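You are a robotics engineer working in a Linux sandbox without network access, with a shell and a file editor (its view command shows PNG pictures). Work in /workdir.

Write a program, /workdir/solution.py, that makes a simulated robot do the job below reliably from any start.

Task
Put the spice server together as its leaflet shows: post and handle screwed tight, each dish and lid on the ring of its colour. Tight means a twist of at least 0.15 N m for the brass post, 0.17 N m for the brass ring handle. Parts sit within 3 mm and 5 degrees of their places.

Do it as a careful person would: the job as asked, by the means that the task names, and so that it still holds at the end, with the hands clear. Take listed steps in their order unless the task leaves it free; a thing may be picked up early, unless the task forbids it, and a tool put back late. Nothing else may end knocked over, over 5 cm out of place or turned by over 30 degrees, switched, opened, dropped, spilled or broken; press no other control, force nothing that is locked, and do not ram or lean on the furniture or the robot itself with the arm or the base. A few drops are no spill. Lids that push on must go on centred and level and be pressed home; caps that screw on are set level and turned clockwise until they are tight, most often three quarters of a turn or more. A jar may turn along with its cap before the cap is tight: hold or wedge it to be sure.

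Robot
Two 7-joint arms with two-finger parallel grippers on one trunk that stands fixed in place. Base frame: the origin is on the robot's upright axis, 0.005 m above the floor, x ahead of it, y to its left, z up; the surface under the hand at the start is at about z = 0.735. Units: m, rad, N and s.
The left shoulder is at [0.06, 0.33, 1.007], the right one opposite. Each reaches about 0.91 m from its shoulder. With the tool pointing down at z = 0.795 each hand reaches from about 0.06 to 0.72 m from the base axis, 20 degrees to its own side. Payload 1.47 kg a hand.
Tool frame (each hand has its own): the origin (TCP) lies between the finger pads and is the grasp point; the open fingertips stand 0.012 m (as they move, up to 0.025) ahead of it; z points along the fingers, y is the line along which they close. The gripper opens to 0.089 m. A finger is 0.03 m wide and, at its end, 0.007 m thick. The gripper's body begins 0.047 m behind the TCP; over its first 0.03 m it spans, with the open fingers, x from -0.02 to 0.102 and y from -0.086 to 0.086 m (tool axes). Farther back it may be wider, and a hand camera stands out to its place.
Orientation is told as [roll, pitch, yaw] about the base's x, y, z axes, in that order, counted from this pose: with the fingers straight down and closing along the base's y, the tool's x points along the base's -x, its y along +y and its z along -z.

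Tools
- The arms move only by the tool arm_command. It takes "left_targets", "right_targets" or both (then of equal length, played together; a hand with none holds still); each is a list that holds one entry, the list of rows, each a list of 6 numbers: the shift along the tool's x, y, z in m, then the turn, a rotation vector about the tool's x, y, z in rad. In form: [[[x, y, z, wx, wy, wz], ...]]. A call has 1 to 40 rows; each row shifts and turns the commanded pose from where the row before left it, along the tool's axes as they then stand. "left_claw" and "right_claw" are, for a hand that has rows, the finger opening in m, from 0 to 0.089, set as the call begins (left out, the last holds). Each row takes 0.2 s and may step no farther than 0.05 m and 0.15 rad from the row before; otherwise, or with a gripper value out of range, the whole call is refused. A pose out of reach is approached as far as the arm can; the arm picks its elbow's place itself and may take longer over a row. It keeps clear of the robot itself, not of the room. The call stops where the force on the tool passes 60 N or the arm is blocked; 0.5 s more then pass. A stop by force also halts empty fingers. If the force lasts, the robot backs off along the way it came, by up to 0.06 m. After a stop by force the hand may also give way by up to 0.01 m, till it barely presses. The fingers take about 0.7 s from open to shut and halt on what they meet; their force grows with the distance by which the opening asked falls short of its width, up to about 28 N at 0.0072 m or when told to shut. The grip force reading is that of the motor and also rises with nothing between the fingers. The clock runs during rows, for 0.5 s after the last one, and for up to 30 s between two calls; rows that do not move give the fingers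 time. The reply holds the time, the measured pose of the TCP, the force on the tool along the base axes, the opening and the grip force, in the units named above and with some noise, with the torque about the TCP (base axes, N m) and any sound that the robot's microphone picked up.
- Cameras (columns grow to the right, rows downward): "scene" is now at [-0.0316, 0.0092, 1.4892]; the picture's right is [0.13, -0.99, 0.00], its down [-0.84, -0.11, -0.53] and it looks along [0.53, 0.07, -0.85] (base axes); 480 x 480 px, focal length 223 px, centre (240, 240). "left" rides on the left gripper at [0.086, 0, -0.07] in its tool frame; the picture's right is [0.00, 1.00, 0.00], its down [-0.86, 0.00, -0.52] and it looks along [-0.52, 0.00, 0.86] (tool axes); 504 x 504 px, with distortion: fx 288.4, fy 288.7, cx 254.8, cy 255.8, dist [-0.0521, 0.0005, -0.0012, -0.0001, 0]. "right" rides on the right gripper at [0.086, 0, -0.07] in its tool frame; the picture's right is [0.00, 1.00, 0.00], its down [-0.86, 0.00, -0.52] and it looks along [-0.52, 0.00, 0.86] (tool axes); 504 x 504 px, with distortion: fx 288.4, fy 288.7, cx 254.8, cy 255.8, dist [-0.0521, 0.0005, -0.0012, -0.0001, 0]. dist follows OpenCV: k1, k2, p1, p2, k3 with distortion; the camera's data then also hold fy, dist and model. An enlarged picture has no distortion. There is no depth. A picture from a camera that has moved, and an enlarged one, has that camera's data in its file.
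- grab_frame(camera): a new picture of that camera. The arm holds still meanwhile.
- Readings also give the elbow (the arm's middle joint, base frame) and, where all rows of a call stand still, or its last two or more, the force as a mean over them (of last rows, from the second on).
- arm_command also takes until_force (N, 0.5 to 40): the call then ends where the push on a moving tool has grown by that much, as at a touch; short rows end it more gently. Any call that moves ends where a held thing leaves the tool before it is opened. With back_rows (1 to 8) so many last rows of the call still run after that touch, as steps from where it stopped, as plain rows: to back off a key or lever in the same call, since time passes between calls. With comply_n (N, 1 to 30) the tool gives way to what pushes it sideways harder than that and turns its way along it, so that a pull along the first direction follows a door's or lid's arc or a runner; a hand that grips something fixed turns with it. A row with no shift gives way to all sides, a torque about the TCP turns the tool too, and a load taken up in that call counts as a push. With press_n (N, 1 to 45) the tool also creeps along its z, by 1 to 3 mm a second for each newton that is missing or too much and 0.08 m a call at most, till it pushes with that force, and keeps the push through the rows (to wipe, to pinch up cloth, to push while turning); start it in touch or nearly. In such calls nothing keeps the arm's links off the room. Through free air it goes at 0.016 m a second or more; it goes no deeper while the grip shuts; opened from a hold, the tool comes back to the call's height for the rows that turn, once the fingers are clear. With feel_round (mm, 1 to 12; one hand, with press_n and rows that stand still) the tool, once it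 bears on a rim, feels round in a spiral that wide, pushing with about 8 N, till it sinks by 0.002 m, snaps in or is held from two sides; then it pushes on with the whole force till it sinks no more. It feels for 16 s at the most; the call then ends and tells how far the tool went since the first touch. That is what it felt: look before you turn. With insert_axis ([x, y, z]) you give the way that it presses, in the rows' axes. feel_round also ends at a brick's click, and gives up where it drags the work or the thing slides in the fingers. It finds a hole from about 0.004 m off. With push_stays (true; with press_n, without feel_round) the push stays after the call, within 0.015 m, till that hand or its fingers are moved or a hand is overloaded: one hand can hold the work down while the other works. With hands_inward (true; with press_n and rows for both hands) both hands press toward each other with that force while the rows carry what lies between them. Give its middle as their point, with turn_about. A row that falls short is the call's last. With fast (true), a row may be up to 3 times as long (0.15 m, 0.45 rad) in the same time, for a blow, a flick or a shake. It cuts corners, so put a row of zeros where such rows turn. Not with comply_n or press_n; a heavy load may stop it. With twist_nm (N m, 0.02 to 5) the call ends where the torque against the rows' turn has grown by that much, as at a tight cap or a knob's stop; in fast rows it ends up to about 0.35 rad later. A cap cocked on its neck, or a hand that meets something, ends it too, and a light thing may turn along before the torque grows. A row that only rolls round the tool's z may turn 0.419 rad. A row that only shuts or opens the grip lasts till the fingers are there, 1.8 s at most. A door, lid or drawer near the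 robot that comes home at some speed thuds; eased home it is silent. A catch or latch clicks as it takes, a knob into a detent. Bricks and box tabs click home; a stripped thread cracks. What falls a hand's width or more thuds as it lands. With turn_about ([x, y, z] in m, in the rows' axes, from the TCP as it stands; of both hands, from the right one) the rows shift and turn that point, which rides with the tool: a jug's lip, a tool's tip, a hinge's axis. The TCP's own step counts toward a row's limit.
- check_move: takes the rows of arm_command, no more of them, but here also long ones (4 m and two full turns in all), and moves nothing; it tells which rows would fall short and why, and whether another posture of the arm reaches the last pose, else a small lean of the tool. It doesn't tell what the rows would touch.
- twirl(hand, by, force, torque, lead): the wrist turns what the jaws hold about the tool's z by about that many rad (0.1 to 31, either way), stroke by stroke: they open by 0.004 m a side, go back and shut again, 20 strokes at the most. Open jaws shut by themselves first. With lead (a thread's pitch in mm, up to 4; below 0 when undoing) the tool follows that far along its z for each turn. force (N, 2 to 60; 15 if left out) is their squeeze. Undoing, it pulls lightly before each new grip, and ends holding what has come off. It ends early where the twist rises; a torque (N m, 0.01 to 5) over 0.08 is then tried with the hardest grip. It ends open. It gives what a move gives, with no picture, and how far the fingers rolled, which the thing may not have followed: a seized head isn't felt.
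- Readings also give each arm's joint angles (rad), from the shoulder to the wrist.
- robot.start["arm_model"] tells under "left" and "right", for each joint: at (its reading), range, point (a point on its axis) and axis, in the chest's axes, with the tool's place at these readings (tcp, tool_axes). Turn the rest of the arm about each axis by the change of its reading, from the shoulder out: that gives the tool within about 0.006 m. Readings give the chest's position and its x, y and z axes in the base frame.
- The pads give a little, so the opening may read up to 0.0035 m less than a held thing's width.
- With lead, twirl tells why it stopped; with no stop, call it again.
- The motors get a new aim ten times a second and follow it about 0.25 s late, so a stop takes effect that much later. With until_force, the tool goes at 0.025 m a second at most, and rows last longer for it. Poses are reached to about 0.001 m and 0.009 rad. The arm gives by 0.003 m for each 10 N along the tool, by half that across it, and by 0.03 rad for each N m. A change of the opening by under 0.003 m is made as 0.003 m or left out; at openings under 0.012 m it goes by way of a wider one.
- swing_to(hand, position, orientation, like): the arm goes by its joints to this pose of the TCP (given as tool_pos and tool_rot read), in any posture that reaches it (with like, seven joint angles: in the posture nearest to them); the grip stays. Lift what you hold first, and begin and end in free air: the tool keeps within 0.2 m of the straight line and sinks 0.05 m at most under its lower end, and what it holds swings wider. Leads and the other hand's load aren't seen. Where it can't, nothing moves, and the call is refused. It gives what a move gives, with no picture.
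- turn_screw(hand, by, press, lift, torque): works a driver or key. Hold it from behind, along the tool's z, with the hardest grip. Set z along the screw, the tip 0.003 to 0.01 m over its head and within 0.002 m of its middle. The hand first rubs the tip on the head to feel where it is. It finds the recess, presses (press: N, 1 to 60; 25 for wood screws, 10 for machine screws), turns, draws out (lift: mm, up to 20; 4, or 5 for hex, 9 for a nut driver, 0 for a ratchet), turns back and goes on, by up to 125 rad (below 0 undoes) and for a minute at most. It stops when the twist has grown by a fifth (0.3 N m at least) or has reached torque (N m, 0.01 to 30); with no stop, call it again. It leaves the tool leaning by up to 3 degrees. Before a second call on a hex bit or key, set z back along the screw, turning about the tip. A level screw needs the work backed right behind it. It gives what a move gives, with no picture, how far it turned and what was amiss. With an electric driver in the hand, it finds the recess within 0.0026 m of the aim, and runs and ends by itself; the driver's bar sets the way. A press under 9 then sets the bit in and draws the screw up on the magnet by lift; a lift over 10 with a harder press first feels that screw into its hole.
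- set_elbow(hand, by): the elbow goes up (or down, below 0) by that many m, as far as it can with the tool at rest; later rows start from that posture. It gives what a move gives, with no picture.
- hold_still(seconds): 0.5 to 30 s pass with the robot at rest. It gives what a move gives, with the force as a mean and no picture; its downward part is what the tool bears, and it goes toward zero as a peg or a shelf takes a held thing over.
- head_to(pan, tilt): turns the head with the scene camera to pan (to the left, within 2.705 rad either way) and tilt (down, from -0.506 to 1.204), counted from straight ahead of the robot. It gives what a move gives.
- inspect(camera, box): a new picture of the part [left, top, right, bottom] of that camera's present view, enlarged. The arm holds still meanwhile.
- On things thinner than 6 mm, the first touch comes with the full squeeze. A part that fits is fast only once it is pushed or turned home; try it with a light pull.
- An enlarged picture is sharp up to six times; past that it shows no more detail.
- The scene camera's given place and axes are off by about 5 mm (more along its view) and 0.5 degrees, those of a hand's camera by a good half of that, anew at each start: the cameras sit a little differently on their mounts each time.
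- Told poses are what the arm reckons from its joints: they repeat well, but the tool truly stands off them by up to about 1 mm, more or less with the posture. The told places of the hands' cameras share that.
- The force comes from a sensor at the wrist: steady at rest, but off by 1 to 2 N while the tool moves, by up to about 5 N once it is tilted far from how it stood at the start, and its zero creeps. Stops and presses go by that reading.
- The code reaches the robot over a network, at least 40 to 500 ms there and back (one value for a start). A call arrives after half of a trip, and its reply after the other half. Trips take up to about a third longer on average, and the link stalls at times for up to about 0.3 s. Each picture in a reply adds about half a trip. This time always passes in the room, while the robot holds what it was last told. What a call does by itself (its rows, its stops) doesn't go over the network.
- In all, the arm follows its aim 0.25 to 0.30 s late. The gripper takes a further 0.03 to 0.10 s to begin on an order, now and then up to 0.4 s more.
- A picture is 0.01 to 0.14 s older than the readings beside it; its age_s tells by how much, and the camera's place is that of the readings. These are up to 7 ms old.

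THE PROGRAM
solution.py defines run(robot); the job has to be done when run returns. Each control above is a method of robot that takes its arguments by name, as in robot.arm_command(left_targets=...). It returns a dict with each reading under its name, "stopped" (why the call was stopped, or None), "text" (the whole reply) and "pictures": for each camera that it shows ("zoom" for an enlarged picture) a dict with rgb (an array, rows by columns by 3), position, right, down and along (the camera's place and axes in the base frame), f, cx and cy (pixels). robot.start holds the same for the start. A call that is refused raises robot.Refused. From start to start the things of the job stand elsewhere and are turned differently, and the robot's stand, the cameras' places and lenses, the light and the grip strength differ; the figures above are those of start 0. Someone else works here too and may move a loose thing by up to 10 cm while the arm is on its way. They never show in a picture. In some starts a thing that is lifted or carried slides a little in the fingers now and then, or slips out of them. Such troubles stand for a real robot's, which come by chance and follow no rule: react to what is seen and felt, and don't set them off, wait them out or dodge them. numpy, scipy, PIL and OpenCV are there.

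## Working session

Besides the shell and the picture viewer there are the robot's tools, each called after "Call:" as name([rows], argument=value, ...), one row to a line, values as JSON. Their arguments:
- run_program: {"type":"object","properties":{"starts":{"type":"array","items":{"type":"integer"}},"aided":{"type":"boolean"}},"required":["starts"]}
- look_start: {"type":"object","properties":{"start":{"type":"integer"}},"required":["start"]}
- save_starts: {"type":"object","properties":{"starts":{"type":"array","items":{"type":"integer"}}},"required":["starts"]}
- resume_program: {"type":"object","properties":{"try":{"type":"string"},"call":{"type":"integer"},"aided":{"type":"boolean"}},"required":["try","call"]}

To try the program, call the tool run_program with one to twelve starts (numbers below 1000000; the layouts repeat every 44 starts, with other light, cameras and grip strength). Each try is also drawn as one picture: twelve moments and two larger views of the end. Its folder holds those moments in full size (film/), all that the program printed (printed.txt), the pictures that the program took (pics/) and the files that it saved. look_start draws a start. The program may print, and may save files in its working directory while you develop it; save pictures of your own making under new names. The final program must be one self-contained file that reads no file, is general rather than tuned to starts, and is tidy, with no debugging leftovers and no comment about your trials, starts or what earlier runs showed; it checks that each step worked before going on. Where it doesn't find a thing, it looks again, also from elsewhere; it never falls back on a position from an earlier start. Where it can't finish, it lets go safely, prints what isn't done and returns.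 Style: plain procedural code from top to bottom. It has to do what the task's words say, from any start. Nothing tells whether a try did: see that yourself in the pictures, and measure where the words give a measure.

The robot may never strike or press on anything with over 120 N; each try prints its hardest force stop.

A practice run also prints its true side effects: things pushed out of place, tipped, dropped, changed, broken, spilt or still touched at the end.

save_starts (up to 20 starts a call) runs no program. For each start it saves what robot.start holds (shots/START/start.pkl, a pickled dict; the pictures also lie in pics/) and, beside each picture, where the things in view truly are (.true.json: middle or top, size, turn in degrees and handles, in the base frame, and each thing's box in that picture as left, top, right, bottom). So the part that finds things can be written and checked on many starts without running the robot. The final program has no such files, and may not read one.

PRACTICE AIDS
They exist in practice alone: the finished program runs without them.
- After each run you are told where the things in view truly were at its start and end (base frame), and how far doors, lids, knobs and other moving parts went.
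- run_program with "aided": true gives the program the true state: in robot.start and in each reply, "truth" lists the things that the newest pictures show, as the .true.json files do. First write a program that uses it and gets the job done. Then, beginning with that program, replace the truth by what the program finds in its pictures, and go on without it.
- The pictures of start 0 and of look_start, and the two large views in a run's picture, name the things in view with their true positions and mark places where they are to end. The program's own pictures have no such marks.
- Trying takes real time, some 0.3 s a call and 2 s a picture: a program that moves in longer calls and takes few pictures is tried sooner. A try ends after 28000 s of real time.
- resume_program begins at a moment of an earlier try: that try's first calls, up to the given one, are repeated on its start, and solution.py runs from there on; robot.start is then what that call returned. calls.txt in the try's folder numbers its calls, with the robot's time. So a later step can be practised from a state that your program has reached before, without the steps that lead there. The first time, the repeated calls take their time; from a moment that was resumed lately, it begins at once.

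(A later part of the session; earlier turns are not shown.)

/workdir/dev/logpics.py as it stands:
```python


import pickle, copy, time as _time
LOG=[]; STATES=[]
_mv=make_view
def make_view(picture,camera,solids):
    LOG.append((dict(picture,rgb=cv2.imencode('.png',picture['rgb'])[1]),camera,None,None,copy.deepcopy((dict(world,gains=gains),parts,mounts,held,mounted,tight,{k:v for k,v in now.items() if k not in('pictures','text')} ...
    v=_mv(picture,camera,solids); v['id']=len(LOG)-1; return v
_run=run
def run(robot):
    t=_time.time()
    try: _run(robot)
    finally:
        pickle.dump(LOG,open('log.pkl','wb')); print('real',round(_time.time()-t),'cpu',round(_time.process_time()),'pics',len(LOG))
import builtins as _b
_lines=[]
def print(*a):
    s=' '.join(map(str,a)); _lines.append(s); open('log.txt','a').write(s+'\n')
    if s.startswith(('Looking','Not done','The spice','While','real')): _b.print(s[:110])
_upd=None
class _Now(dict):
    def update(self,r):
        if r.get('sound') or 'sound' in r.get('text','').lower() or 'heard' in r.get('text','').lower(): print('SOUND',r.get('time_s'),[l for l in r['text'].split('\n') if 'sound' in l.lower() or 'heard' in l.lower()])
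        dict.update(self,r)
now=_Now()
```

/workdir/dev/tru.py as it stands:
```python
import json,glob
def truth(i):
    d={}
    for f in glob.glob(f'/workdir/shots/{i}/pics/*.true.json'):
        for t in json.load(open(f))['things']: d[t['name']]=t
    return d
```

```bash
cd /workdir && cat src/k_carry.py src/m_run.py
```

```text
# ---------------------------------------------------------------- picking up and setting down

def close_up(robot, hand, part):
    return look(robot, hand, middle_of(part), 0.075 if part['kind'] == 'post' else 0.05)


def lift(robot, hand, height):
    move_freely(robot, hand, pose_of(hand)[0] + height * UP, step=0.008)


def lower(robot, hand, p, step=0.002):
    """Goes to a place until the tool meets something; tells how far above that place it ended."""
    move(robot, hand, p, step=step, until_force=4)
    return pose_of(hand)[0][2] - p[2]


def check_hold(hand, grip):
    if not -0.005 < width_of(hand) - grip['shut'] < 0.003:
        print('    width', width_of(hand), grip['shut'], now['text'][-200:])
        raise Trouble(f"the {grip['name']} is not in the fingers as it should be")


def pick_up(robot, hand, grip, hover):
    name = grip['name']
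    park(robot, other_hand(hand))
    set_fingers(robot, hand, grip['open'])
    travel(robot, hand, hover)
    views = []
    for height in (0.025, 0.016):
        settle(robot)
        views.append(close_up(robot, hand, parts[name]))
        parts[name] = refit(name, parts[name], views[-1:], 0.008)
        parts[name] = raised(refit(name, parts[name], views, 0.002), views[-1]['told'] - parts[name]['p'], 0.004)
        p, R = tool_for(grip, parts[name]['p'], parts[name]['R'])
        gap = clearance(hand, carried(hand_balls(grip['open']), p, R), skip=[name], floor=False)
        if gap < 0 or floor_gap(hand, grip, p, R) < -0.0025:
            raise Trouble(f'there is no room for this grip on the {name}')
        move_freely(robot, hand, p + (pose_of(hand)[0] - p)[2] * way_in(R), R)
        if lower(robot, hand, p + height * way_in(R), 0.005) > 0.004:
            raise Trouble(f'the hand met something over the {name}')
    # on a part that lies low, the fingers go on until they feel the table, to get the deepest bite
    lies_low = to_world(parts[name], grip['height'] * UP)[2] - outside_of(parts[name])[:, 2].min() < 0.0095
    if lower(robot, hand, p - 0.003 * lies_low * way_in(R), 0.0012) > 0.003 + 0.003 * lies_low:
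        raise Trouble(f'the hand met something beside the {name}')
    print('   down', lies_low, np.round((pose_of(hand)[0] - p) * 1e3, 1), bool(now['stopped']), np.round(now[hand + '_contact_force'], 1), round(1e3 * (carried(hand_balls(grip['open']), *pose_of(hand))[:, 2].min() - world['level']), 1))
    if now['stopped'] or lies_low:
        lift(robot, hand, 0.0002 + max(0, fingertip(grip['shut']) - fingertip(grip['open'])) * -R[2, 2])
    set_fingers(robot, hand, 0)
    check_hold(hand, grip)
    held[hand] = dict(grip)
    note_grip(hand, parts.pop(name))
    lift(robot, hand, HOVER)
    sight_load(robot, hand, 0.008)


def sight_load(robot, hand, reach):
    """Measures how the part sits in the fingers."""
    settle(robot)
    check_hold(hand, held[hand])
    part = part_in(hand)
    note_grip(hand, refit(held[hand]['name'], part, [close_up(robot, hand, part)], reach))


def tied(views, part):
    """The views, each shifted to agree with a part that was fitted in it."""
    return [dict(view, told=view['told'] - slip, slack=0.00015) if share > 0.2 else view
            for view, slip, share in zip(views, part['slips'], part['shares'])]


def sight_seat(robot, hand):
    """Measures the held part against its seat, with all cameras; tells the seat's place."""
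    settle(robot)
    check_hold(hand, held[hand])
    name, part = held[hand]['name'], part_in(hand)
    views = [look(robot, camera, part['p'], 0.07 if camera == hand else 0.13) for camera in CAMERAS]
    move_stand(refit('stand', parts['stand'], views, 0.005, True, [part]))
    views, seat, base = tied(views, parts['stand']), seat_of(name)[0], base_of(name)
    if base != 'stand':
        seated = dict(parts[base], p=seat_of(base)[0], R=np.eye(3))
        found = fit_nearby(seated, views, 0.003, others_of(base, seated) + [part], True)
        print('    base', base, *np.round([found[k] for k in ('score', 'match', 'coat', 'seen')], 2), np.round(1e3 * (found['p'] - seated['p']), 1), looks_right(found))
        if looks_right(found) or (found['score'] > 0.45 and length(found['p'] - seated['p']) < 0.002):
            parts[base], views = found, tied(views, found)
        elif part['p'][2] - seat[2] > HOVER / 2:    # lower down, the held part may hide its base
            raise Trouble(f'the {base} is not where it was')
        seat = seat + parts[base]['p'] - seated['p']
    note_grip(hand, refit(name, part, views, 0.006))
    return seat


def hover_over(robot, hand, goals, variety):
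    """Carries the held part over the easiest of its goals, and tells the part's pose there."""
    q, cost, places, axes = plan_placing(hand, held[hand], part_in(hand)['R'], goals)
    cost = cost + 0.04 * abs(q - joints_of(hand)).sum(1) + variety * chance.random(len(q))
    if not np.isfinite(cost.min()):
        raise Trouble(f"the {held[hand]['name']} can't be set down from this grip")
    k = np.argmin(cost)
    travel(robot, hand, q[k])
    return places[k], axes[k]


def release(robot, hand):
    part, grip = part_in(hand), held.pop(hand)
    parts[grip['name']] = part
    set_fingers(robot, hand, max(grip['loose'], width_of(hand) + 0.005))
    lift(robot, hand, HOVER)


def put_on_board(robot, hand, variety=0):
    p, R = hover_over(robot, hand, board_goals(held[hand]['name']), variety)
    lower(robot, hand, tool_for(held[hand], p, R)[0] - 0.007 * UP)
    release(robot, hand)


def line_up(robot, hand, height):
    """Holds the part upright over its seat, by eye; tells the seat's place."""
    for most_off, most_tilt in np.linspace((0.001, 0.025), (0.0026, 0.06), 5):
        seat, part = sight_seat(robot, hand), part_in(hand)
        off = part['p'] - seat - height * UP
        p, R = tool_for(held[hand], seat + height * UP, shortest_turn(part['R'][:, 2], UP) @ part['R'])
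        print('   line up', np.round(off * 1e3, 1), round(np.degrees(tilt_of(part)), 1))
        if off[2] > 0.004:
            move_freely(robot, hand, p + off[2] * UP, R, 0.006)
            lower(robot, hand, p, 0.005)
            continue
        move_freely(robot, hand, p, R, 0.003)
        if length(off[:2]) < most_off and tilt_of(part) < most_tilt:
            return seat
    raise Trouble(f"the {held[hand]['name']} does not stay over its seat")


def put_in_seat(robot, hand, variety):
    """Sets a threaded part on its stud with a light push, any other in its seat without one."""
    name = held[hand]['name']
    seat, entry = seat_of(name)
    hover_over(robot, hand, [(seat, 0, 0)], variety)
    deep_enough = entry - 0.002 if name in THREADS else 0.0025
    for attempt in range(4):
        seat = line_up(robot, hand, entry + 0.005)
        aim = seat + 0.0007 * UP + min(attempt + variety, 3) * 0.0005 * heading(chance.uniform(0, 2 * np.pi))
        move_freely(robot, hand, pose_of(hand)[0] + aim + (entry + 0.002) * UP - part_in(hand)['p'], step=0.002)
        lower(robot, hand, pose_of(hand)[0] + aim - part_in(hand)['p'], 0.0012)
        print('   lowered', np.round((part_in(hand)['p'] - seat) * 1e3, 1), bool(now['stopped']))
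        seat = sight_seat(robot, hand)
        height = part_in(hand)['p'][2] - seat[2]
        print('   seated', np.round((part_in(hand)['p'] - seat) * 1e3, 1), round(np.degrees(tilt_of(part_in(hand))), 1))
        if height < deep_enough and tilt_of(part_in(hand)) < 0.07:
            release(robot, hand)
            mounted.append(name)
            return
        lift(robot, hand, entry + 0.006 - height)
    raise Trouble(f'the {name} does not go into its seat')


def lay_anew(robot, name, variety, most_cost):
    """Moves a part to the open board, if that is easy enough; tells whether it was."""
    plan, _ = plan_transfer(name, board_goals(name), variety, most_cost)
    if plan:
        relaid.add(name)
        pick_up(robot, *plan)
        put_on_board(robot, plan[0], variety)
    return bool(plan)


def mount_part(robot, name, variety):
    """Brings a part to its seat. Where no one grip serves well for that, it or a neighbour goes to the board."""
    if name not in parts:
        raise Trouble(f'the {name} is not to be seen')
    plan, cost = plan_transfer(name, [(seat_of(name)[0], 0, 0)], variety)
    if not (plan and name in relaid) and lay_anew(robot, name, variety, cost - 3):
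        return
    if plan:
        relaid.discard(name)
        pick_up(robot, *plan)
        put_in_seat(robot, plan[0], variety)
        return
    gaps = {key: distance_to(parts[key], outside_of(parts[name])).min() for key in undone() if key in parts}
    for neighbour in sorted((key for key in gaps if key != name and gaps[key] < 0.05), key=gaps.get):
        if lay_anew(robot, neighbour, variety, np.inf):
            return
    raise Trouble(f'there is no room to grip the {name}')


# ---------------------------------------------------------------- the job

def draw_back(robot):
    """Frees the fingers of whatever they don't carry, and lifts the hands clear."""
    settle(robot)
    for hand in upper_first():
        if width_of(hand) < 0.002:
            held.pop(hand, None)
        if hand not in held and 0.002 < width_of(hand) < 0.08 and now[hand + '_grasp_force'] > 5:
            set_fingers(robot, hand, width_of(hand) + 0.008)
        if clearance(hand, carried(load_balls(hand), *pose_of(hand))) < 0.025:
            move(robot, hand, pose_of(hand)[0] + 0.05 * UP, step=0.008)


def undone():
    return [name for name in ORDER if name not in (tight if name in THREADS else mounted)]


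def next_part(attempts):
    """Of the parts in the leaflet's first unfinished step the one in hand, else the one that has been tried least."""
    kind = undone()[0].split()[-1]
    return min((name for name in undone() if name.endswith(kind)),
               key=lambda name: (name not in names_held(), attempts.count(name)))


def work_on(robot, name, variety):
    for hand in list(held):
        if held[hand]['name'] != name or held[hand].get('retried'):
            put_on_board(robot, hand, variety)
            return
        held[hand]['retried'] = True
        put_in_seat(robot, hand, variety)
    if name not in mounted:
        mount_part(robot, name, variety)
    if name in mounted and name in THREADS:
        screw_tight(robot, name)


def lay_down(robot, hand):
    """Lowers the held part onto the open board with the fingers down, whichever way up it then is."""
    point = board_goals(held[hand]['name'])[0][0]
    q, strain = postures(hand, np.tile(point + 0.16 * UP, (12, 1)), spin(UP, np.arange(12) * np.pi / 6) @ FINGERS_DOWN)
    travel(robot, hand, q[np.argmin(strain)])
    lower(robot, hand, point, 0.004)
    release(robot, hand)


def give_up(robot):
    """Puts what the hands hold on the board, and draws them back."""
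    for put_down in (put_on_board, lay_down):
        try:
            draw_back(robot)
            for hand in list(held):
                put_down(robot, hand)
            park_both(robot)
            break
        except (Trouble, robot.Refused) as why:
            print(f'While letting go: {why}.')
    print('Not done:', ', '.join(undone()) or 'the last check')


def run(robot):
    now.update(robot.start)
    learn_arms(robot.start)
    world.update(level=TABLE_MIDDLE[2], mm=0.001, calibrated=False, surveyed=False,
                 head=robot.start['pictures']['scene']['position'])
    attempts, name = [], None
    while attempts.count(None) < MOST_ATTEMPTS:
        doubted, name = name if attempts.count(name) > 1 else None, None
        try:
            draw_back(robot)
            if not world['calibrated']:
                get_bearings(robot)
            survey(robot, doubted)
            print('survey', now['time_s'], *[f"{n[0]}{n.split()[-1][0]}:{float(p.get('sure', 0)):.2f}" for n, p in parts.items() if n not in mounted], *[f"{n[0]}{n.split()[-1][0]}:{np.round((parts[n]['p'] - seat_of(n)[0]) * 1e3, 1)}{np.degrees(tilt_of(parts[n])):.1f}" for n in ORDER if n in parts and length(parts[n]['p'] - seat_of(n)[0]) < .02])
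            if not undone():
                print('The spice server is put together.')
                return
            name = next_part(attempts)
            if attempts.count(name) == MOST_ATTEMPTS:
                break
            print(name, now['time_s'])
            work_on(robot, name, variety=attempts.count(name) % 6)
        except (Trouble, robot.Refused) as why:
            print(f'Looking again: {why}.')
        attempts.append(name)
    give_up(robot)
```

```bash
cd /workdir && cat dev/monte.py dev/dry.py dev/lib.py dev/mk2.sh dev/x_short.py
```

```text
__name__='x'
exec(open('/workdir/dev/dry.py').read())
_p=print
def print(*a): last[:]=a
last=[]
rng=np.random.default_rng(int(sys.argv[1])); t0=time.time(); n=0; costs=[]
while time.time()-t0<float(sys.argv[2]):
    s=int(rng.integers(44)); setup(s)
    name=ORDER[rng.choice(8,p=[.25,.25,.09,.08,.08,.09,.08,.08])]
    if name not in parts: continue
    for m in ORDER[:ORDER.index(name)]: parts[m]=new_part(m,seat_of(m)[0],np.eye(3)); mounted.append(m)
    old=parts.pop(name)
    for _ in range(50):
        c=middle_of(old)+rng.uniform(.03,.1)*heading(rng.uniform(0,7))
        p=new_part(name,np.zeros(3),leaning(rng.uniform(0,7),np.radians({'post':90.7,'handle':104}.get(name,0))))
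        p['p']=c-middle_of(p); pts=outside_of(p); low=pts[pts[:,2]<pts[:,2].min()+.013]; o=np.max(on_board(low),0)
        if o.min()<0<o.max(): continue
        p['p'][2]+=world['level']-BOARD_THICKNESS*(o.max()>0)-pts[:,2].min(); pts=outside_of(p)
        L=world['leaflet']
        if min(distance_to(q,pts).min() for q in parts.values())<float(sys.argv[3]) or ((pts-L['p'])@L['R'])[:,2].min()<.01 or on_board(pts)[1].max()>.05: continue
        break
    else: continue
    parts[name]=p; n+=1
    pl=plan_transfer(name,[(seat_of(name)[0],0,0)],0) or plan_transfer(name,board_goals(name),0)
    if not pl: _p('FAIL',s,name,np.round(c,2),'BFLR'[np.argmax(on_board(c))],round(1e3*np.max(on_board(c))),{k:round(1e3*distance_to(q,pts).min()) for k,q in parts.items() if k!=name and distance_to(q,pts).min()<.04},'leaflet',round(1e3*((pts-L['p'])@L['R'])[:,2].min()),flush=True)
_p('n',n)
exec(open('/workdir/dev/lib.py').read())
def setup(s):
    reset(); tight.clear(); held.clear()
    st=pickle.load(open(f'/workdir/shots/{s}/start.pkl','rb')); now.update(st); learn_arms(st)
    T={}
    for k in (132,88,44,0,2024): T.update(truth(s%44+k))
    T.update(truth(s))
    t=T[NAMES['stand']]; world.update(mm=t['size'][0]/200,level=t['foot_top_z'][0],surveyed=True)
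    parts['stand']=dict(kind='stand',p=np.array([*t['centre'][:2],world['level']]),R=spin(UP,np.radians(t['yaw']+30)))
    t=T[NAMES['board']]; R=spin(UP,np.radians(t['yaw']+90)); b=world['board']=dict(p=np.array([*t['centre'][:2],world['level']]),R=R,half=np.array(t['size'][1::-1])/2)
    t=T.get('spice server leaflet')
    if t: y=np.radians(t['yaw']+90); world['leaflet']=dict(p=np.array([*t['centre'][:2],world['level']])-.093*heading(y),R=leaning(y+np.pi,np.radians(70)))
    else: world['leaflet']=dict(p=b['p']+R[:,0]*(b['half'][0]+.07),R=leaning(bearing(R[:,0])+np.pi,np.radians(70)))
    rng=np.random.default_rng(s)
    for n in ORDER:
        t=T.get(NAMES[n])
        if not t: continue
        c=np.array(t['centre']); k=np.argmax(on_board(c)); tw=bearing(R[:,0])+[0,np.pi,np.pi/2,-np.pi/2][k] if ' ' in n else np.radians(t['yaw'])-np.pi/2
        p=new_part(n,np.zeros(3),leaning(tw,np.radians(t['tilt']))); p['p']=c-middle_of(p); parts[n]=p
    for h in HANDS: park(None,h)
def put(h,q):
    p,R,_,_=forward(h,q[None]); now[h+'_tool_pos']=p[0]; now[h+'_tool_rot']=Rotation.from_matrix(R[0]@FINGERS_DOWN).as_euler('xyz'); now[h+'_joint angles']=q
_travel=travel
def travel(r,h,q): put(h,q)
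def set_fingers(r,h,w): now[h+"_width"]=w
def print0(*a): pass
if __name__=='__main__':
  _p=print
  for s in map(int,sys.argv[1:]):
    setup(s); out=[]; t=time.time()
    def print(*a): out.append(f'{a[1][0]+a[1].split()[-1][0]}:{(a[2] or "-")[0]}{a[3]:.1f}/{a[4] or 0:.0f}{a[5] if " " not in a[1] else ""}')
    for n in ORDER:
        if n in parts:
            c=plan_transfer(n,[(seat_of(n)[0],0,0)],0)[1]
            if c>3: plan_transfer(n,board_goals(n),0,c-3)
        parts[n]=new_part(n,seat_of(n)[0],np.eye(3))
    _p(s,round(time.time()-t),*out,flush=True)
import sys,glob,pickle,time
sys.path.insert(0,'/workdir/dev')
exec(''.join(open(f).read() for f in sorted(glob.glob('/workdir/src/[a-z]_*.py'))))
exec(open('/workdir/dev/common.py').read())
from tru import truth
def unview(e):
    return make_view(dict(e[0],rgb=cv2.imdecode(e[0]['rgb'],1)),e[1],robot_solids() if len(e)>4 else [])
def reset():
    world.clear(); parts.clear(); world.update(head=[-.03,.01,1.49],level=.75,mm=.001,surveyed=False); mounted.clear()
    for m in mounts.values(): m[:]=0
NAMES={'stand':'round cedar stand','post':'brass post','handle':'brass ring handle','yellow dish':'yellow paprika dish','green dish':'green cumin dish','blue dish':'blue salt dish','board':'grey wooden board',**{c+' lid':f'small {c} cone lid' for c in COLOURS}}
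def true_fit(name,t,vs):
    fs=[]
    for tw in ([0] if t['tilt']<3 else np.arange(24)*np.pi/12 if name=='post' else np.arange(8)*np.pi/4):
        p=new_part(name,np.zeros(3),leaning(tw,np.radians(t['tilt']))); p['p']=t['centre']-middle_of(p); fs.append((likeness(p,vs,lattice(*[[-.003,0,.003]]*3,0)[:,:3]).max(),tw,p))
    return max((fit(p,vs,.006) for _,_,p in sorted(fs)[-3:]),key=lambda f:f['score'])
ALL=[c+' '+k for k in('lid','dish') for c in COLOURS]+['post','handle']
import copy,re
def load(run):
    global LOG
    d=glob.glob(f'/workdir/runs/{run}')[0]; LOG=pickle.load(open(d+'/log.pkl','rb'))
    learn_arms(pickle.load(open(f"/workdir/shots/{int(d.split('start')[1])%44}/start.pkl",'rb'))); return LOG
def state(i):
    w,p,m,h,mo,ti,n=copy.deepcopy(LOG[i][4])
    for a,b in ((world,w),(parts,p),(mounts,m),(held,h),(now,n)): a.clear(); a.update(b)
    mounted[:]=mo; tight[:]=ti; world.setdefault('head',[-.03,.01,1.49])
    if 'gains' in w: gains.update(w['gains'])
    v=unview(LOG[i]); v['id']=i; return v
def axis_off(a,b): return round(float(np.degrees(np.arccos(min(1,a['R'][:,2]@b['R'][:,2])))),2)
def surv(s):
    """first survey of a start: (6 views, all survey views, parts found)"""
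    global LOG
    LOG=pickle.load(open(f'/workdir/dev/surv/{s}.pkl','rb')); learn_arms(pickle.load(open(f"/workdir/shots/{int(s)%44}/start.pkl",'rb')))
    k=[i for i,e in enumerate(LOG) if e[4][0].get('calibrated')][0]
    for g in gains.values(): g[:]=1
    if 'gains' not in LOG[-1][4][0]: w=[state(i) for i in range(3)]; state(k); balance_colours(w)
    found=copy.deepcopy(LOG[-1][4][1]); al=[state(i) for i in range(k,len(LOG)-1)]; state(k+6)
    return al[:6],al,found
SURV=sorted(int(f.split('/')[-1][:-4]) for f in glob.glob('/workdir/dev/surv/*.pkl'))
cd /workdir; cat src/[a-z]_*.py dev/logpics.py - > solution.py
def undone(): return [n for n in ORDER[:2] if n not in tight]
```

```bash
cd /workdir && cat src/a_head.py src/f_move.py
```

```text
"""Puts the spice server together: post, handle, dishes and lids, in the leaflet's order.

Every part is a turned shape. The program fits those shapes to the edges in the hand cameras'
pictures, plans each grip with a model of the arms, and measures every result before it goes on.
"""
from itertools import islice, product

import cv2
import numpy as np
from scipy import ndimage
from scipy.spatial.distance import cdist
from scipy.spatial.transform import Rotation

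HANDS = ('left', 'right')
CAMERAS = HANDS + ('scene',)
COLOURS = ('yellow', 'green', 'blue')
ORDER = ('post', 'handle', *(f'{colour} {kind}' for kind in ('dish', 'lid') for colour in COLOURS))
UP = np.array([0.0, 0.0, 1.0])
FINGERS_DOWN = np.diag([-1.0, 1.0, -1.0])
TABLE_MIDDLE = np.array([0.54, 0.08, 0.75])    # where the cameras begin to look
BOARD_THICKNESS = 0.0122
MOST_ATTEMPTS = 12    # at any one part

now = {}      # the robot's latest readings
world = {}    # what has been measured of the place: size of the set, heights, board, leaflet
parts = {}    # name -> part, for everything whose place is known
mounted = []  # names of the parts that sit in their places on the stand
tight = []    # names of the parts that are screwed tight
relaid = set()    # names of the parts that were last put on the board, for a better grip
chance = np.random.default_rng(1)    # varies a second attempt


class Trouble(Exception):
    """A step did not work."""


# ---------------------------------------------------------------- geometry

def unit(v):
    v = np.asarray(v, float)
    return v / np.maximum(np.linalg.norm(v, axis=-1, keepdims=True), 1e-12)


def length(v):
    return np.linalg.norm(v, axis=-1)


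def spin(axis, angle):
    """Rotation matrix, or matrices, about a unit axis."""
    k = np.cross(np.eye(3), axis)
    angle = np.asarray(angle, float)[..., None, None]
    return np.eye(3) + np.sin(angle) * k + (1 - np.cos(angle)) * (k @ k)


def turn_of(vector):
    return Rotation.from_rotvec(vector).as_matrix()


def vector_of(turn):
    return Rotation.from_matrix(turn).as_rotvec()


def heading(angle):
    return np.array([np.cos(angle), np.sin(angle), 0.0])


def bearing(v):
    return np.arctan2(v[1], v[0])


def leaning(toward, tilt):
    """Axes whose z leans from upright toward a bearing; their x stays level."""
    return spin(UP, toward + np.pi / 2) @ spin([1, 0, 0], tilt)


def tilt_of(part):
    return np.arccos(np.clip(part['R'][2, 2], -1, 1))


def shortest_turn(a, b):
    """The least rotation that takes direction a to direction b."""
    axis = np.cross(a, b)
    return turn_of(unit(axis) * np.arctan2(length(axis), a @ b))


# ---------------------------------------------------------------- moving

held = {}    # hand -> name of the part in it, with that part's place and axes in the tool frame


def other_hand(hand):
    return HANDS[1 - HANDS.index(hand)]


def names_held():
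    return [grip['name'] for grip in held.values()]


def pose_of(hand):
    turn = Rotation.from_euler('xyz', now[hand + '_tool_rot']).as_matrix()
    return np.array(now[hand + '_tool_pos']), turn @ FINGERS_DOWN


def joints_of(hand):
    return np.array(now[hand + '_joint angles'])


def width_of(hand):
    return now[hand + '_width']


def twist_of(hand):
    return now[hand + '_wrist_torque'][2]


def command(robot, hand, rows, **options):
    """Plays rows with one hand; tells why they stopped early, if they did."""
    now.update(robot.arm_command(**{hand + '_targets': [np.asarray(rows, float).tolist()]}, **options))
    return now['stopped']


def settle(robot):
    now.update(robot.hold_still(seconds=0.5))


def set_fingers(robot, hand, width):
    command(robot, hand, np.zeros((1, 6)), **{hand + '_claw': float(min(width, WIDEST))})


def move(robot, hand, p, R=None, step=0.02, **options):
    """Takes the tool along a straight line; tells why it stopped early, if it did."""
    place, axes = pose_of(hand)
    turn = np.zeros(3) if R is None else vector_of(axes.T @ R)
    count = int(np.clip(np.ceil(max(length(p - place) / step, length(turn) / 0.1)), 1, 40))
    rows = [[*((p - place) / count @ axes @ turn_of(turn * k / count)), *turn / count] for k in range(count)]
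    return command(robot, hand, rows, **options)


def move_freely(robot, hand, p, R=None, step=0.02):
    stop = move(robot, hand, p, R, step)
    if stop:
        raise Trouble(f'a move ended early: {stop}')


def load_balls(hand):
    """Balls in the tool frame for the hand and what it holds."""
    balls = hand_balls(width_of(hand))
    if hand in held:
        balls = np.vstack([balls, carried(part_balls(held[hand]['kind']), held[hand]['p'], held[hand]['R'])])
    return balls


def leg_clearance(hand, a, b):
    """The gaps along a swing from one posture to another."""
    q = np.linspace(a, b, int(np.clip(abs(b - a).max() / 0.03, 8, 60)))
    p, R, _, _ = forward(hand, q)
    gaps = np.minimum(clearance(hand, carried(load_balls(hand), p, R)), clearance(hand, arm_balls(hand, q)))
    sags = p[:, 2].min() < min(p[0, 2], p[-1, 2]) - 0.04
    strays = length(p - np.linspace(p[0], p[-1], len(p))).max() > 0.17
    stretches = b[3] < min(a[3], LEAST_BEND) - 0.1
    return gaps - (sags or strays or stretches)


def way_over(hand, start, goal, height, pieces, upright):
    """Postures from start to goal that cross at a height; if asked, the part in the hand stays upright."""
    q = np.linspace(start, goal, pieces + 1 + int(abs(goal - start).max() / 1.6) * upright)
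    lifted, R, _, _ = forward(hand, q)
    lifted[:, 2] = np.maximum(np.linspace(lifted[0, 2], lifted[-1, 2], len(q)), height)
    if upright:
        R = np.array([shortest_turn(axis, UP) for axis in R @ held[hand]['R'][:, 2]]) @ R
    for _ in range(10):
        way = inverse(hand, q, lifted, R, 10, lever=0.3 if upright else 0.03)[0]
        stretched = way[:, 3] < np.minimum(q[:, 3], LEAST_BEND + 0.1) - 0.01
        if not stretched.any():
            break
        lifted[stretched, :2] -= 0.015 * unit((lifted[stretched] - arms[hand]['point'][0])[:, :2])
    return [start] + [q for q in way if min(abs(q - start).max(), abs(q - goal).max()) > 0.02] + [goal]


def clear_ways(hand, goal):
    """Ways from the arm's posture to another that keep clear of everything.

    Those that keep a held part upright come first, and among them the lowest; narrow ones come last.
    """
    start = joints_of(hand)
    ends, axes = forward(hand, np.array([start, goal]))[:2]
    end_gaps = clearance(hand, carried(load_balls(hand), ends, axes))
    manners = [True, False] if hand in held and (axes[:, 2] @ held[hand]['R'][:, 2]).min() > 0.99 else [False]
    narrow = []
    for upright, rise, pieces in product(manners, (0, 0.03, 0.06, 0.1, 0.14, 0.18, 0.23, 0.3), (1, 2, 4)):
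        way = way_over(hand, start, goal, ends[:, 2].min() + rise, pieces, upright)
        gaps = [leg_clearance(hand, a, b) for a, b in zip(way, way[1:])]
        places = np.vstack([forward(hand, np.linspace(a, b, len(g)))[0] for a, b, g in zip(way, way[1:], gaps)])
        wanted = np.minimum(0.022, (end_gaps - 0.004 + 0.04 * length(places[:, None] - ends)).min(1))
        spare = (np.concatenate(gaps) - wanted).min()
        if spare >= 0:
            yield way[1:]
        elif np.concatenate(gaps).min() > 0.004:
            narrow.append((spare, way[1:]))
    yield from (way for _, way in sorted(narrow, key=lambda pair: -pair[0]))


def glide(robot, hand, goal):
    """Leads the tool by rows along the path of a swing; tells whether the arm's joints would follow."""
    q = joints_of(hand)
    p, R, _, _ = forward(hand, np.linspace(q, goal, 41))
    for place, axes in zip(p, R):
        q, miss = inverse(hand, q, place, axes, 3)
    shifts, turns = (np.diff(p, axis=0)[:, None] @ R[:-1])[:, 0], vector_of(np.swapaxes(R[:-1], 1, 2) @ R[1:])
    print('GLIDE', miss, abs(q - goal).max(), length(shifts).max(), length(turns).max())
    if miss > 0.001 or abs(q - goal).max() > 0.45 or length(shifts).max() > 0.05 or length(turns).max() > 0.149:
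        return False
    command(robot, hand, np.hstack([shifts, turns]))
    print('GLIDED', np.round(joints_of(hand) - q, 2))
    return True


def swing(robot, hand, q):
    """Takes the arm to a posture by its joints, or else by rows; tells whether either was possible."""
    p, R, _, _ = forward(hand, q[None])
    angles = Rotation.from_matrix(R[0] @ FINGERS_DOWN).as_euler('xyz')
    try:
        now.update(robot.swing_to(hand=hand, position=p[0].tolist(), orientation=angles.tolist(), like=q.tolist()))
    except robot.Refused:
        print('REFUSED', hand, np.round(joints_of(hand), 2), np.round(q, 2))
        if not glide(robot, hand, q):
            return False
    if now['stopped']:
        raise Trouble(f"a swing ended early: {now['stopped']}")
    if abs(joints_of(hand) - q).max() > 0.3 or length(pose_of(hand)[0] - p[0]) > 0.005: print('ELSEWHERE', hand, np.round(joints_of(hand), 2), np.round(q, 2), length(pose_of(hand)[0] - p[0]))
    if length(pose_of(hand)[0] - p[0]) > 0.012:
        arms[hand]['barred'].append(q)
        raise Trouble('the arm fell short of its goal')
    return True


def travel(robot, hand, goal):
    for attempt in range(4):
        way = next(islice(clear_ways(hand, goal), attempt, None), None)
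        if way is None:
            break
        if all(swing(robot, hand, q) for q in way):
            return
    raise Trouble('there is no clear way for the arm')


def aimed(direction, roll):
    """Tool axes with z along a direction; at roll 0 the camera is uppermost."""
    return leaning(bearing(direction), np.arccos(unit(direction)[2])) @ spin(UP, roll + np.pi / 2)


def park(robot, hand):
    """Draws the arm back to its own side, from where its camera overlooks the table."""
    shoulder = arms[hand]['point'][0]
    p = shoulder + [0.2, 0.06 * np.sign(shoulder[1]), 0.08]
    sight = unit(TABLE_MIDDLE - p)
    R = np.array([aimed(sight, roll) @ CAMERA_AXES.T for roll in np.arange(24) * np.pi / 12])
    q, strain = postures(hand, p - R @ CAMERA_PLACE + [0, 0, 0.06], R)
    goal = q[np.argmin(strain + 2 * R[:, 2, 2])]
    if abs(goal - joints_of(hand)).max() > 0.15:
        travel(robot, hand, goal)
    if hand not in held and width_of(hand) < WIDEST - 0.005:
        set_fingers(robot, hand, WIDEST)


def upper_first():
    return sorted(HANDS, key=lambda hand: -pose_of(hand)[0][2])


def park_both(robot):
    for hand in upper_first():
        park(robot, hand)


def robot_solids():
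    """The corners of convex pieces that cover both hands and forearms."""
    sphere = unit(lattice(*[(-1, 0, 1)] * 3, 0)[:, :3])
    solids = []
    for hand in HANDS:
        p, R = pose_of(hand)
        solids += [p + lattice(*zip(np.subtract(low, 0.002), np.add(high, 0.002)), 0)[:, :3] @ R.T
                   for low, high in finger_boxes(width_of(hand))]
        solids += [ball[:3] + (ball[3] + 0.004) * sphere for ball in carried(hand_balls(0), p, R) if ball[3] > 0.015]
        links = [ball[:3] + (ball[3] + 0.006) * sphere for ball in arm_balls(hand, joints_of(hand)[None])[0]]
        solids += [np.vstack(pair) for pair in zip(links, links[1:])]
    return solids


def look(robot, camera, target, radius):
    """An enlarged picture that holds a ball round a target."""
    lens = robot.start['pictures'][camera]
    if camera in HANDS:
        p, R = pose_of(camera)
        local = ((target - p) @ R - CAMERA_PLACE) @ CAMERA_AXES
    else:
        local = np.array([lens['right'], lens['down'], lens['along']]) @ (target - lens['position'])
    size, depth = len(lens['rgb']), max(local[2], 0.02)
    half = int(np.clip(lens['f'] * radius / depth, size / 11, size / 2))
    u, v = np.clip(local[:2] / depth * lens['f'] + [lens['cx'], lens['cy']], half, size - half).astype(int).tolist()
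    reply = robot.inspect(camera=camera, box=[u - half, v - half, u + half, v + half])
    loads = [outside_of(part_in(hand)) for hand in held if length(part_in(hand)['p'] - target) > 0.15]
    return make_view(reply['pictures']['zoom'], camera, robot_solids() + loads)


def viewpoints(hand, target, distance):
    """Clear postures with the fingers pointing at a target from a distance: postures, axes, costs."""
    R = np.array([aimed(np.sin(tilt) * heading(toward) - np.cos(tilt) * UP, roll)
                  for tilt in (0.15, 0.45, 0.75, 1.0) for toward in np.arange(12) * np.pi / 6
                  for roll in np.arange(4) * np.pi / 2])
    p = target - distance * R[:, :, 2]
    clear = clearance(hand, carried(load_balls(hand), p, R)) > 0.03
    q, strain = postures(hand, p[clear], R[clear])
    found = np.isfinite(strain)
    return q[found], R[clear][found], (strain + 0.1 * abs(q - joints_of(hand)).sum(1))[found]
```

```bash
cd /workdir
sed -i 's/pl=plan_transfer(name,\[(seat_of(name)\[0\],0,0)\],0) or plan_transfer(name,board_goals(name),0)/pl=plan_transfer(name,[(seat_of(name)[0],0,0)],0)[0] or plan_transfer(name,board_goals(name),0)[0]/' dev/monte.py
export OMP_NUM_THREADS=1
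(python3 dev/dry.py $(seq 2024 2045) > /tmp/dryA.txt 2>&1 &) ; (python3 dev/dry.py $(seq 2046 2063) 40 41 42 43 > /tmp/dryB.txt 2>&1 &) ; sleep 570; cat /tmp/dryA.txt /tmp/dryB.txt | cut -c1-220
```

```text
2024 41 pp:r0.7/-52(14, 28) hh:r6.0/-39(26, 40) hh:r2.1/-52(26, 40) yd:r0.4/-13 gd:l0.4/0 bd:l0.4/-13 yl:r0.2/-13 gl:r0.1/0 bl:l0.4/-26
2025 39 pp:r0.9/-52(24, 38) hh:l3.0/78(36, 50) yd:l0.6/-13 gd:l0.8/13 bd:l0.5/0 yl:l0.1/0 gl:l0.1/13 bl:l0.2/13
2026 38 pp:r0.9/-52(13, 27) hh:l2.5/-65(38, 52) yd:l0.5/-13 gd:l0.6/0 bd:l0.5/-13 yl:r0.1/0 gl:l0.1/0 bl:l0.3/13
2027 41 pp:l1.6/78(24, 38) hh:r2.8/-52(36, 50) yd:r1.5/-39 gd:l0.6/13 bd:l1.3/-26 yl:r0.3/-26 gl:r0.1/13 bl:l2.4/-52
2028 42 pp:l1.4/-52(13, 27) hh:r2.3/-65(39, 53) yd:l0.5/13 gd:l0.5/-13 bd:r0.8/-26 yl:r0.1/0 gl:l0.1/13 bl:r0.1/0
2029 37 pp:l0.8/-65(25, 39) hh:l2.4/-65(37, 51) yd:l0.6/13 gd:l0.5/-13 bd:l0.6/13 yl:l0.1/0 gl:r0.1/0 bl:r0.1/13
2030 36 pp:r0.8/-52(25, 39) hh:r2.6/-65(38, 52) yd:l0.8/-26 gd:l0.7/-13 bd:l0.5/-13 yl:r0.1/13 gl:r0.2/-13 bl:l0.1/0
2031 41 pp:r1.2/-65(25, 39) hh:-inf/0None hh:l2.3/-104(24, 38) yd:l0.6/-13 gd:l1.1/0 bd:l0.6/13 yl:l0.0/0 gl:r0.2/13 bl:r0.1/13
2032 38 pp:l1.2/-52(12, 26) hh:r2.6/-65(37, 51) yd:l0.6/-13 gd:l0.7/-13 bd:l0.6/-13 yl:l0.1/0 gl:l0.1/0 bl:r0.1/13
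2033 32 pp:l1.0/-65(24, 38) hh:l2.9/-65(35, 49) yd:l0.7/-13 gd:l0.7/-13 bd:l1.5/-39 yl:l0.1/13 gl:l0.1/0 bl:r0.0/0
2034 33 pp:l0.9/-52(12, 26) hh:l2.8/-65(36, 50) yd:r0.7/-13 gd:l0.5/13 bd:l0.5/0 yl:r0.1/0 gl:r0.0/0 bl:r0.6/13
2035 38 pp:l1.0/-65(25, 39) hh:l3.0/78(38, 52) yd:l0.5/-13 gd:l2.2/-26 bd:l0.4/-13 yl:l0.1/13 gl:l0.4/-39 bl:r0.2/13
2036 39 pp:l4.1/78(12, 26) pp:-1.1/0None hh:r2.6/-65(37, 51) yd:l0.6/0 gd:l0.6/13 bd:l0.5/0 yl:r0.4/-26 gl:l0.1/13 bl:l0.1/13
2037 36 pp:l0.8/-65(26, 40) hh:l2.4/-65(39, 53) yd:l0.5/-13 gd:l0.5/-13 bd:l0.8/-26 yl:l0.1/0 gl:l0.3/-26 bl:l0.1/0
2046 38 pp:l0.8/-52(26, 40) hh:l2.3/-65(40, 54) yd:l0.5/-13 gd:l0.6/13 bd:l0.5/-13 yl:l0.1/0 gl:l0.1/13 bl:l0.1/0
2047 41 pp:l1.4/-65(24, 38) hh:l3.0/-78(36, 50) hh:-0.0/0None yd:l0.6/-13 gd:l0.6/-13 bd:l0.6/-13 yl:l0.1/0 gl:l0.1/0 bl:l0.1/0
2048 43 pp:l1.0/-39(27, 41) hh:l3.3/78(40, 54) hh:-0.3/0None yd:l0.5/-13 gd:l0.5/13 bd:l0.4/-13 yl:r0.1/0 gl:l0.1/0 bl:l0.2/13
2049 34 pp:l0.9/-52(12, 26) hh:-inf/0None hh:l3.1/-91(23, 37) yd:l0.4/-13 gd:l0.7/13 bd:l0.5/0 yl:l0.1/0 gl:r0.1/0 bl:l0.5/-26
2050 38 pp:r0.7/-52(24, 38) hh:l3.0/-65(36, 50) yd:l0.6/13 gd:l0.6/0 bd:l0.8/-13 yl:r0.2/13 gl:r0.0/0 bl:r0.0/0
2051 38 pp:r0.7/-52(26, 40) hh:l2.8/78(39, 53) yd:l0.5/-13 gd:l3.7/-52 gd:-0.7/0 bd:l0.5/-13 yl:r0.1/13 gl:r0.1/0 bl:r0.2/13
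2052 37 pp:l1.2/-65(24, 38) hh:l2.4/-65(36, 50) yd:l0.6/0 gd:l0.6/13 bd:l0.7/-13 yl:r0.2/-13 gl:l0.1/0 bl:l0.7/-26
2053 34 pp:l1.4/78(26, 40) hh:r2.1/-52(39, 53) yd:l0.8/13 gd:l0.5/-13 bd:l0.8/-26 yl:l0.1/0 gl:l0.1/0 bl:l0.1/0
2054 34 pp:l1.5/78(25, 39) hh:l2.9/-65(38, 52) yd:l0.5/-13 gd:l0.4/-13 bd:l0.3/13 yl:l0.2/-26 gl:r0.1/13 bl:r0.1/0
2055 42 pp:l0.9/-65(26, 40) hh:l2.8/-65(38, 52) yd:l0.6/-13 gd:l0.5/-13 bd:l0.5/13 yl:r0.2/13 gl:r0.1/0 bl:r0.1/0
2056 40 pp:r1.3/-52(24, 38) hh:l3.0/78(36, 50) yd:r0.6/0 gd:l1.0/-13 bd:r0.6/-13 yl:r0.2/-13 gl:r0.1/0 bl:r0.0/0
2057 32 pp:l0.9/-65(25, 39) hh:l3.4/-78(38, 52) hh:-0.4/0None yd:l0.6/13 gd:l1.4/-39 bd:l0.5/13 yl:l0.2/-13 gl:l0.1/13 bl:l1.2/-39
2058 41 pp:l1.1/-65(24, 38) hh:r2.6/-52(36, 50) yd:l0.6/-13 gd:l0.6/-13 bd:l0.6/-13 yl:l0.1/13 gl:l0.1/0 bl:l0.1/0
2059 41 pp:l1.4/-65(28, 42) hh:l3.9/78(41, 55) hh:-0.9/0None yd:l0.5/-13 gd:l0.5/-13 bd:l0.4/-13 yl:l0.1/13 gl:l0.2/-26 bl:l0.1/-13
```

```bash
cd /workdir && sleep 300; tail -n 8 /tmp/dryA.txt /tmp/dryB.txt | cut -c1-220; pgrep -f dry.py; sh dev/mk2.sh </dev/null; python3 -c "import ast;ast.parse(open('solution.py').read())"
```

```text
==> /tmp/dryA.txt <==
2038 43 pp:-inf/0None pp:l1.0/-91(13, 27) hh:l3.6/-65(39, 53) hh:-0.6/0None yd:l0.6/-13 gd:l0.5/-13 bd:l0.5/13 yl:l0.1/0 gl:l0.1/0 bl:r0.1/0
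2039 35 pp:r1.5/-65(26, 40) hh:-inf/0None hh:r1.7/-91(24, 38) yd:l0.2/-13 gd:l0.3/-13 bd:l0.5/-13 yl:l0.1/13 gl:l0.1/0 bl:r0.1/13
2040 33 pp:l0.9/-52(14, 28) hh:l4.2/-39(25, 39) hh:-1.2/0None yd:l0.4/13 gd:l0.5/13 bd:l0.5/-13 yl:r1.0/-39 gl:l0.1/0 bl:r0.1/13
2041 42 pp:l1.9/-52(14, 28) hh:l2.6/-65(41, 55) yd:l0.4/13 gd:l0.4/-13 bd:l0.4/-13 yl:l0.3/-26 gl:r0.1/0 bl:l0.0/0
2042 52 pp:r2.7/78(13, 27) hh:l3.1/78(38, 52) hh:-0.1/0None yd:l0.5/13 gd:l0.5/13 bd:-inf/0 bd:l0.0/0 yl:r1.4/-65 gl:l0.1/13 bl:r2.1/-65
2043 36 pp:l1.2/-39(13, 27) hh:l2.8/-78(38, 52) yd:l0.5/13 gd:l0.6/0 bd:l0.5/-13 yl:l0.1/0 gl:l0.1/-13 bl:r0.2/13
2044 43 pp:l1.8/78(13, 27) hh:r3.2/-65(40, 54) hh:-0.2/0None yd:l0.4/13 gd:l1.1/-13 bd:l6.9/-52 bd:l0.0/0 yl:l0.1/0 gl:l0.1/13 bl:r1.2/-52
2045 37 pp:r0.9/-52(24, 38) hh:l2.6/-65(36, 50) yd:l0.5/0 gd:l0.8/13 bd:l0.6/-13 yl:r0.1/0 gl:r0.1/0 bl:r0.7/-13

==> /tmp/dryB.txt <==
2060 39 pp:l0.8/-65(25, 39) hh:r3.5/78(37, 51) hh:-0.6/0None yd:l0.6/-13 gd:l0.4/0 bd:l0.9/-13 yl:r0.1/0 gl:l0.1/13 bl:r0.4/-26
2061 40 pp:l2.2/-65(25, 39) hh:l2.5/-65(37, 51) yd:l0.6/13 gd:l0.4/0 bd:l2.3/0 yl:r0.1/13 gl:l0.1/13 bl:r1.4/-52
2062 34 pp:l1.3/-52(12, 26) hh:r2.4/-65(37, 51) yd:l0.9/0 gd:l0.5/13 bd:l0.6/-13 yl:r0.3/-26 gl:l0.1/13 bl:l0.8/-39
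2063 31 pp:l3.0/-52(12, 26) hh:l3.0/-78(36, 50) yd:l0.6/-13 gd:l0.7/13 bd:l0.5/0 yl:r0.2/13 gl:l0.1/13 bl:l1.0/-39
40 33 pp:l0.9/-52(27, 41) hh:l3.0/78(40, 54) hh:-0.0/0None yd:l2.0/-39 gd:l0.5/13 bd:l0.4/-13 yl:r0.2/13 gl:l0.1/13 bl:l0.7/-26
41 41 pp:r1.0/-65(26, 40) hh:l2.9/-65(38, 52) yd:l1.4/-26 gd:l0.5/-13 bd:l0.5/-13 yl:l0.2/13 gl:l0.1/-13 bl:l0.1/0
42 37 pp:l2.8/-52(13, 27) hh:l2.3/-65(39, 53) yd:l0.5/-13 gd:l0.6/-13 bd:l0.2/-13 yl:r0.1/0 gl:l0.1/0 bl:l0.2/13
43 37 pp:l1.1/-52(13, 27) hh:-inf/0None hh:l2.0/-104(24, 38) yd:l2.0/-13 gd:l0.5/13 bd:l1.4/-39 yl:r0.7/-39 gl:r0.2/13 bl:l0.8/-39
```

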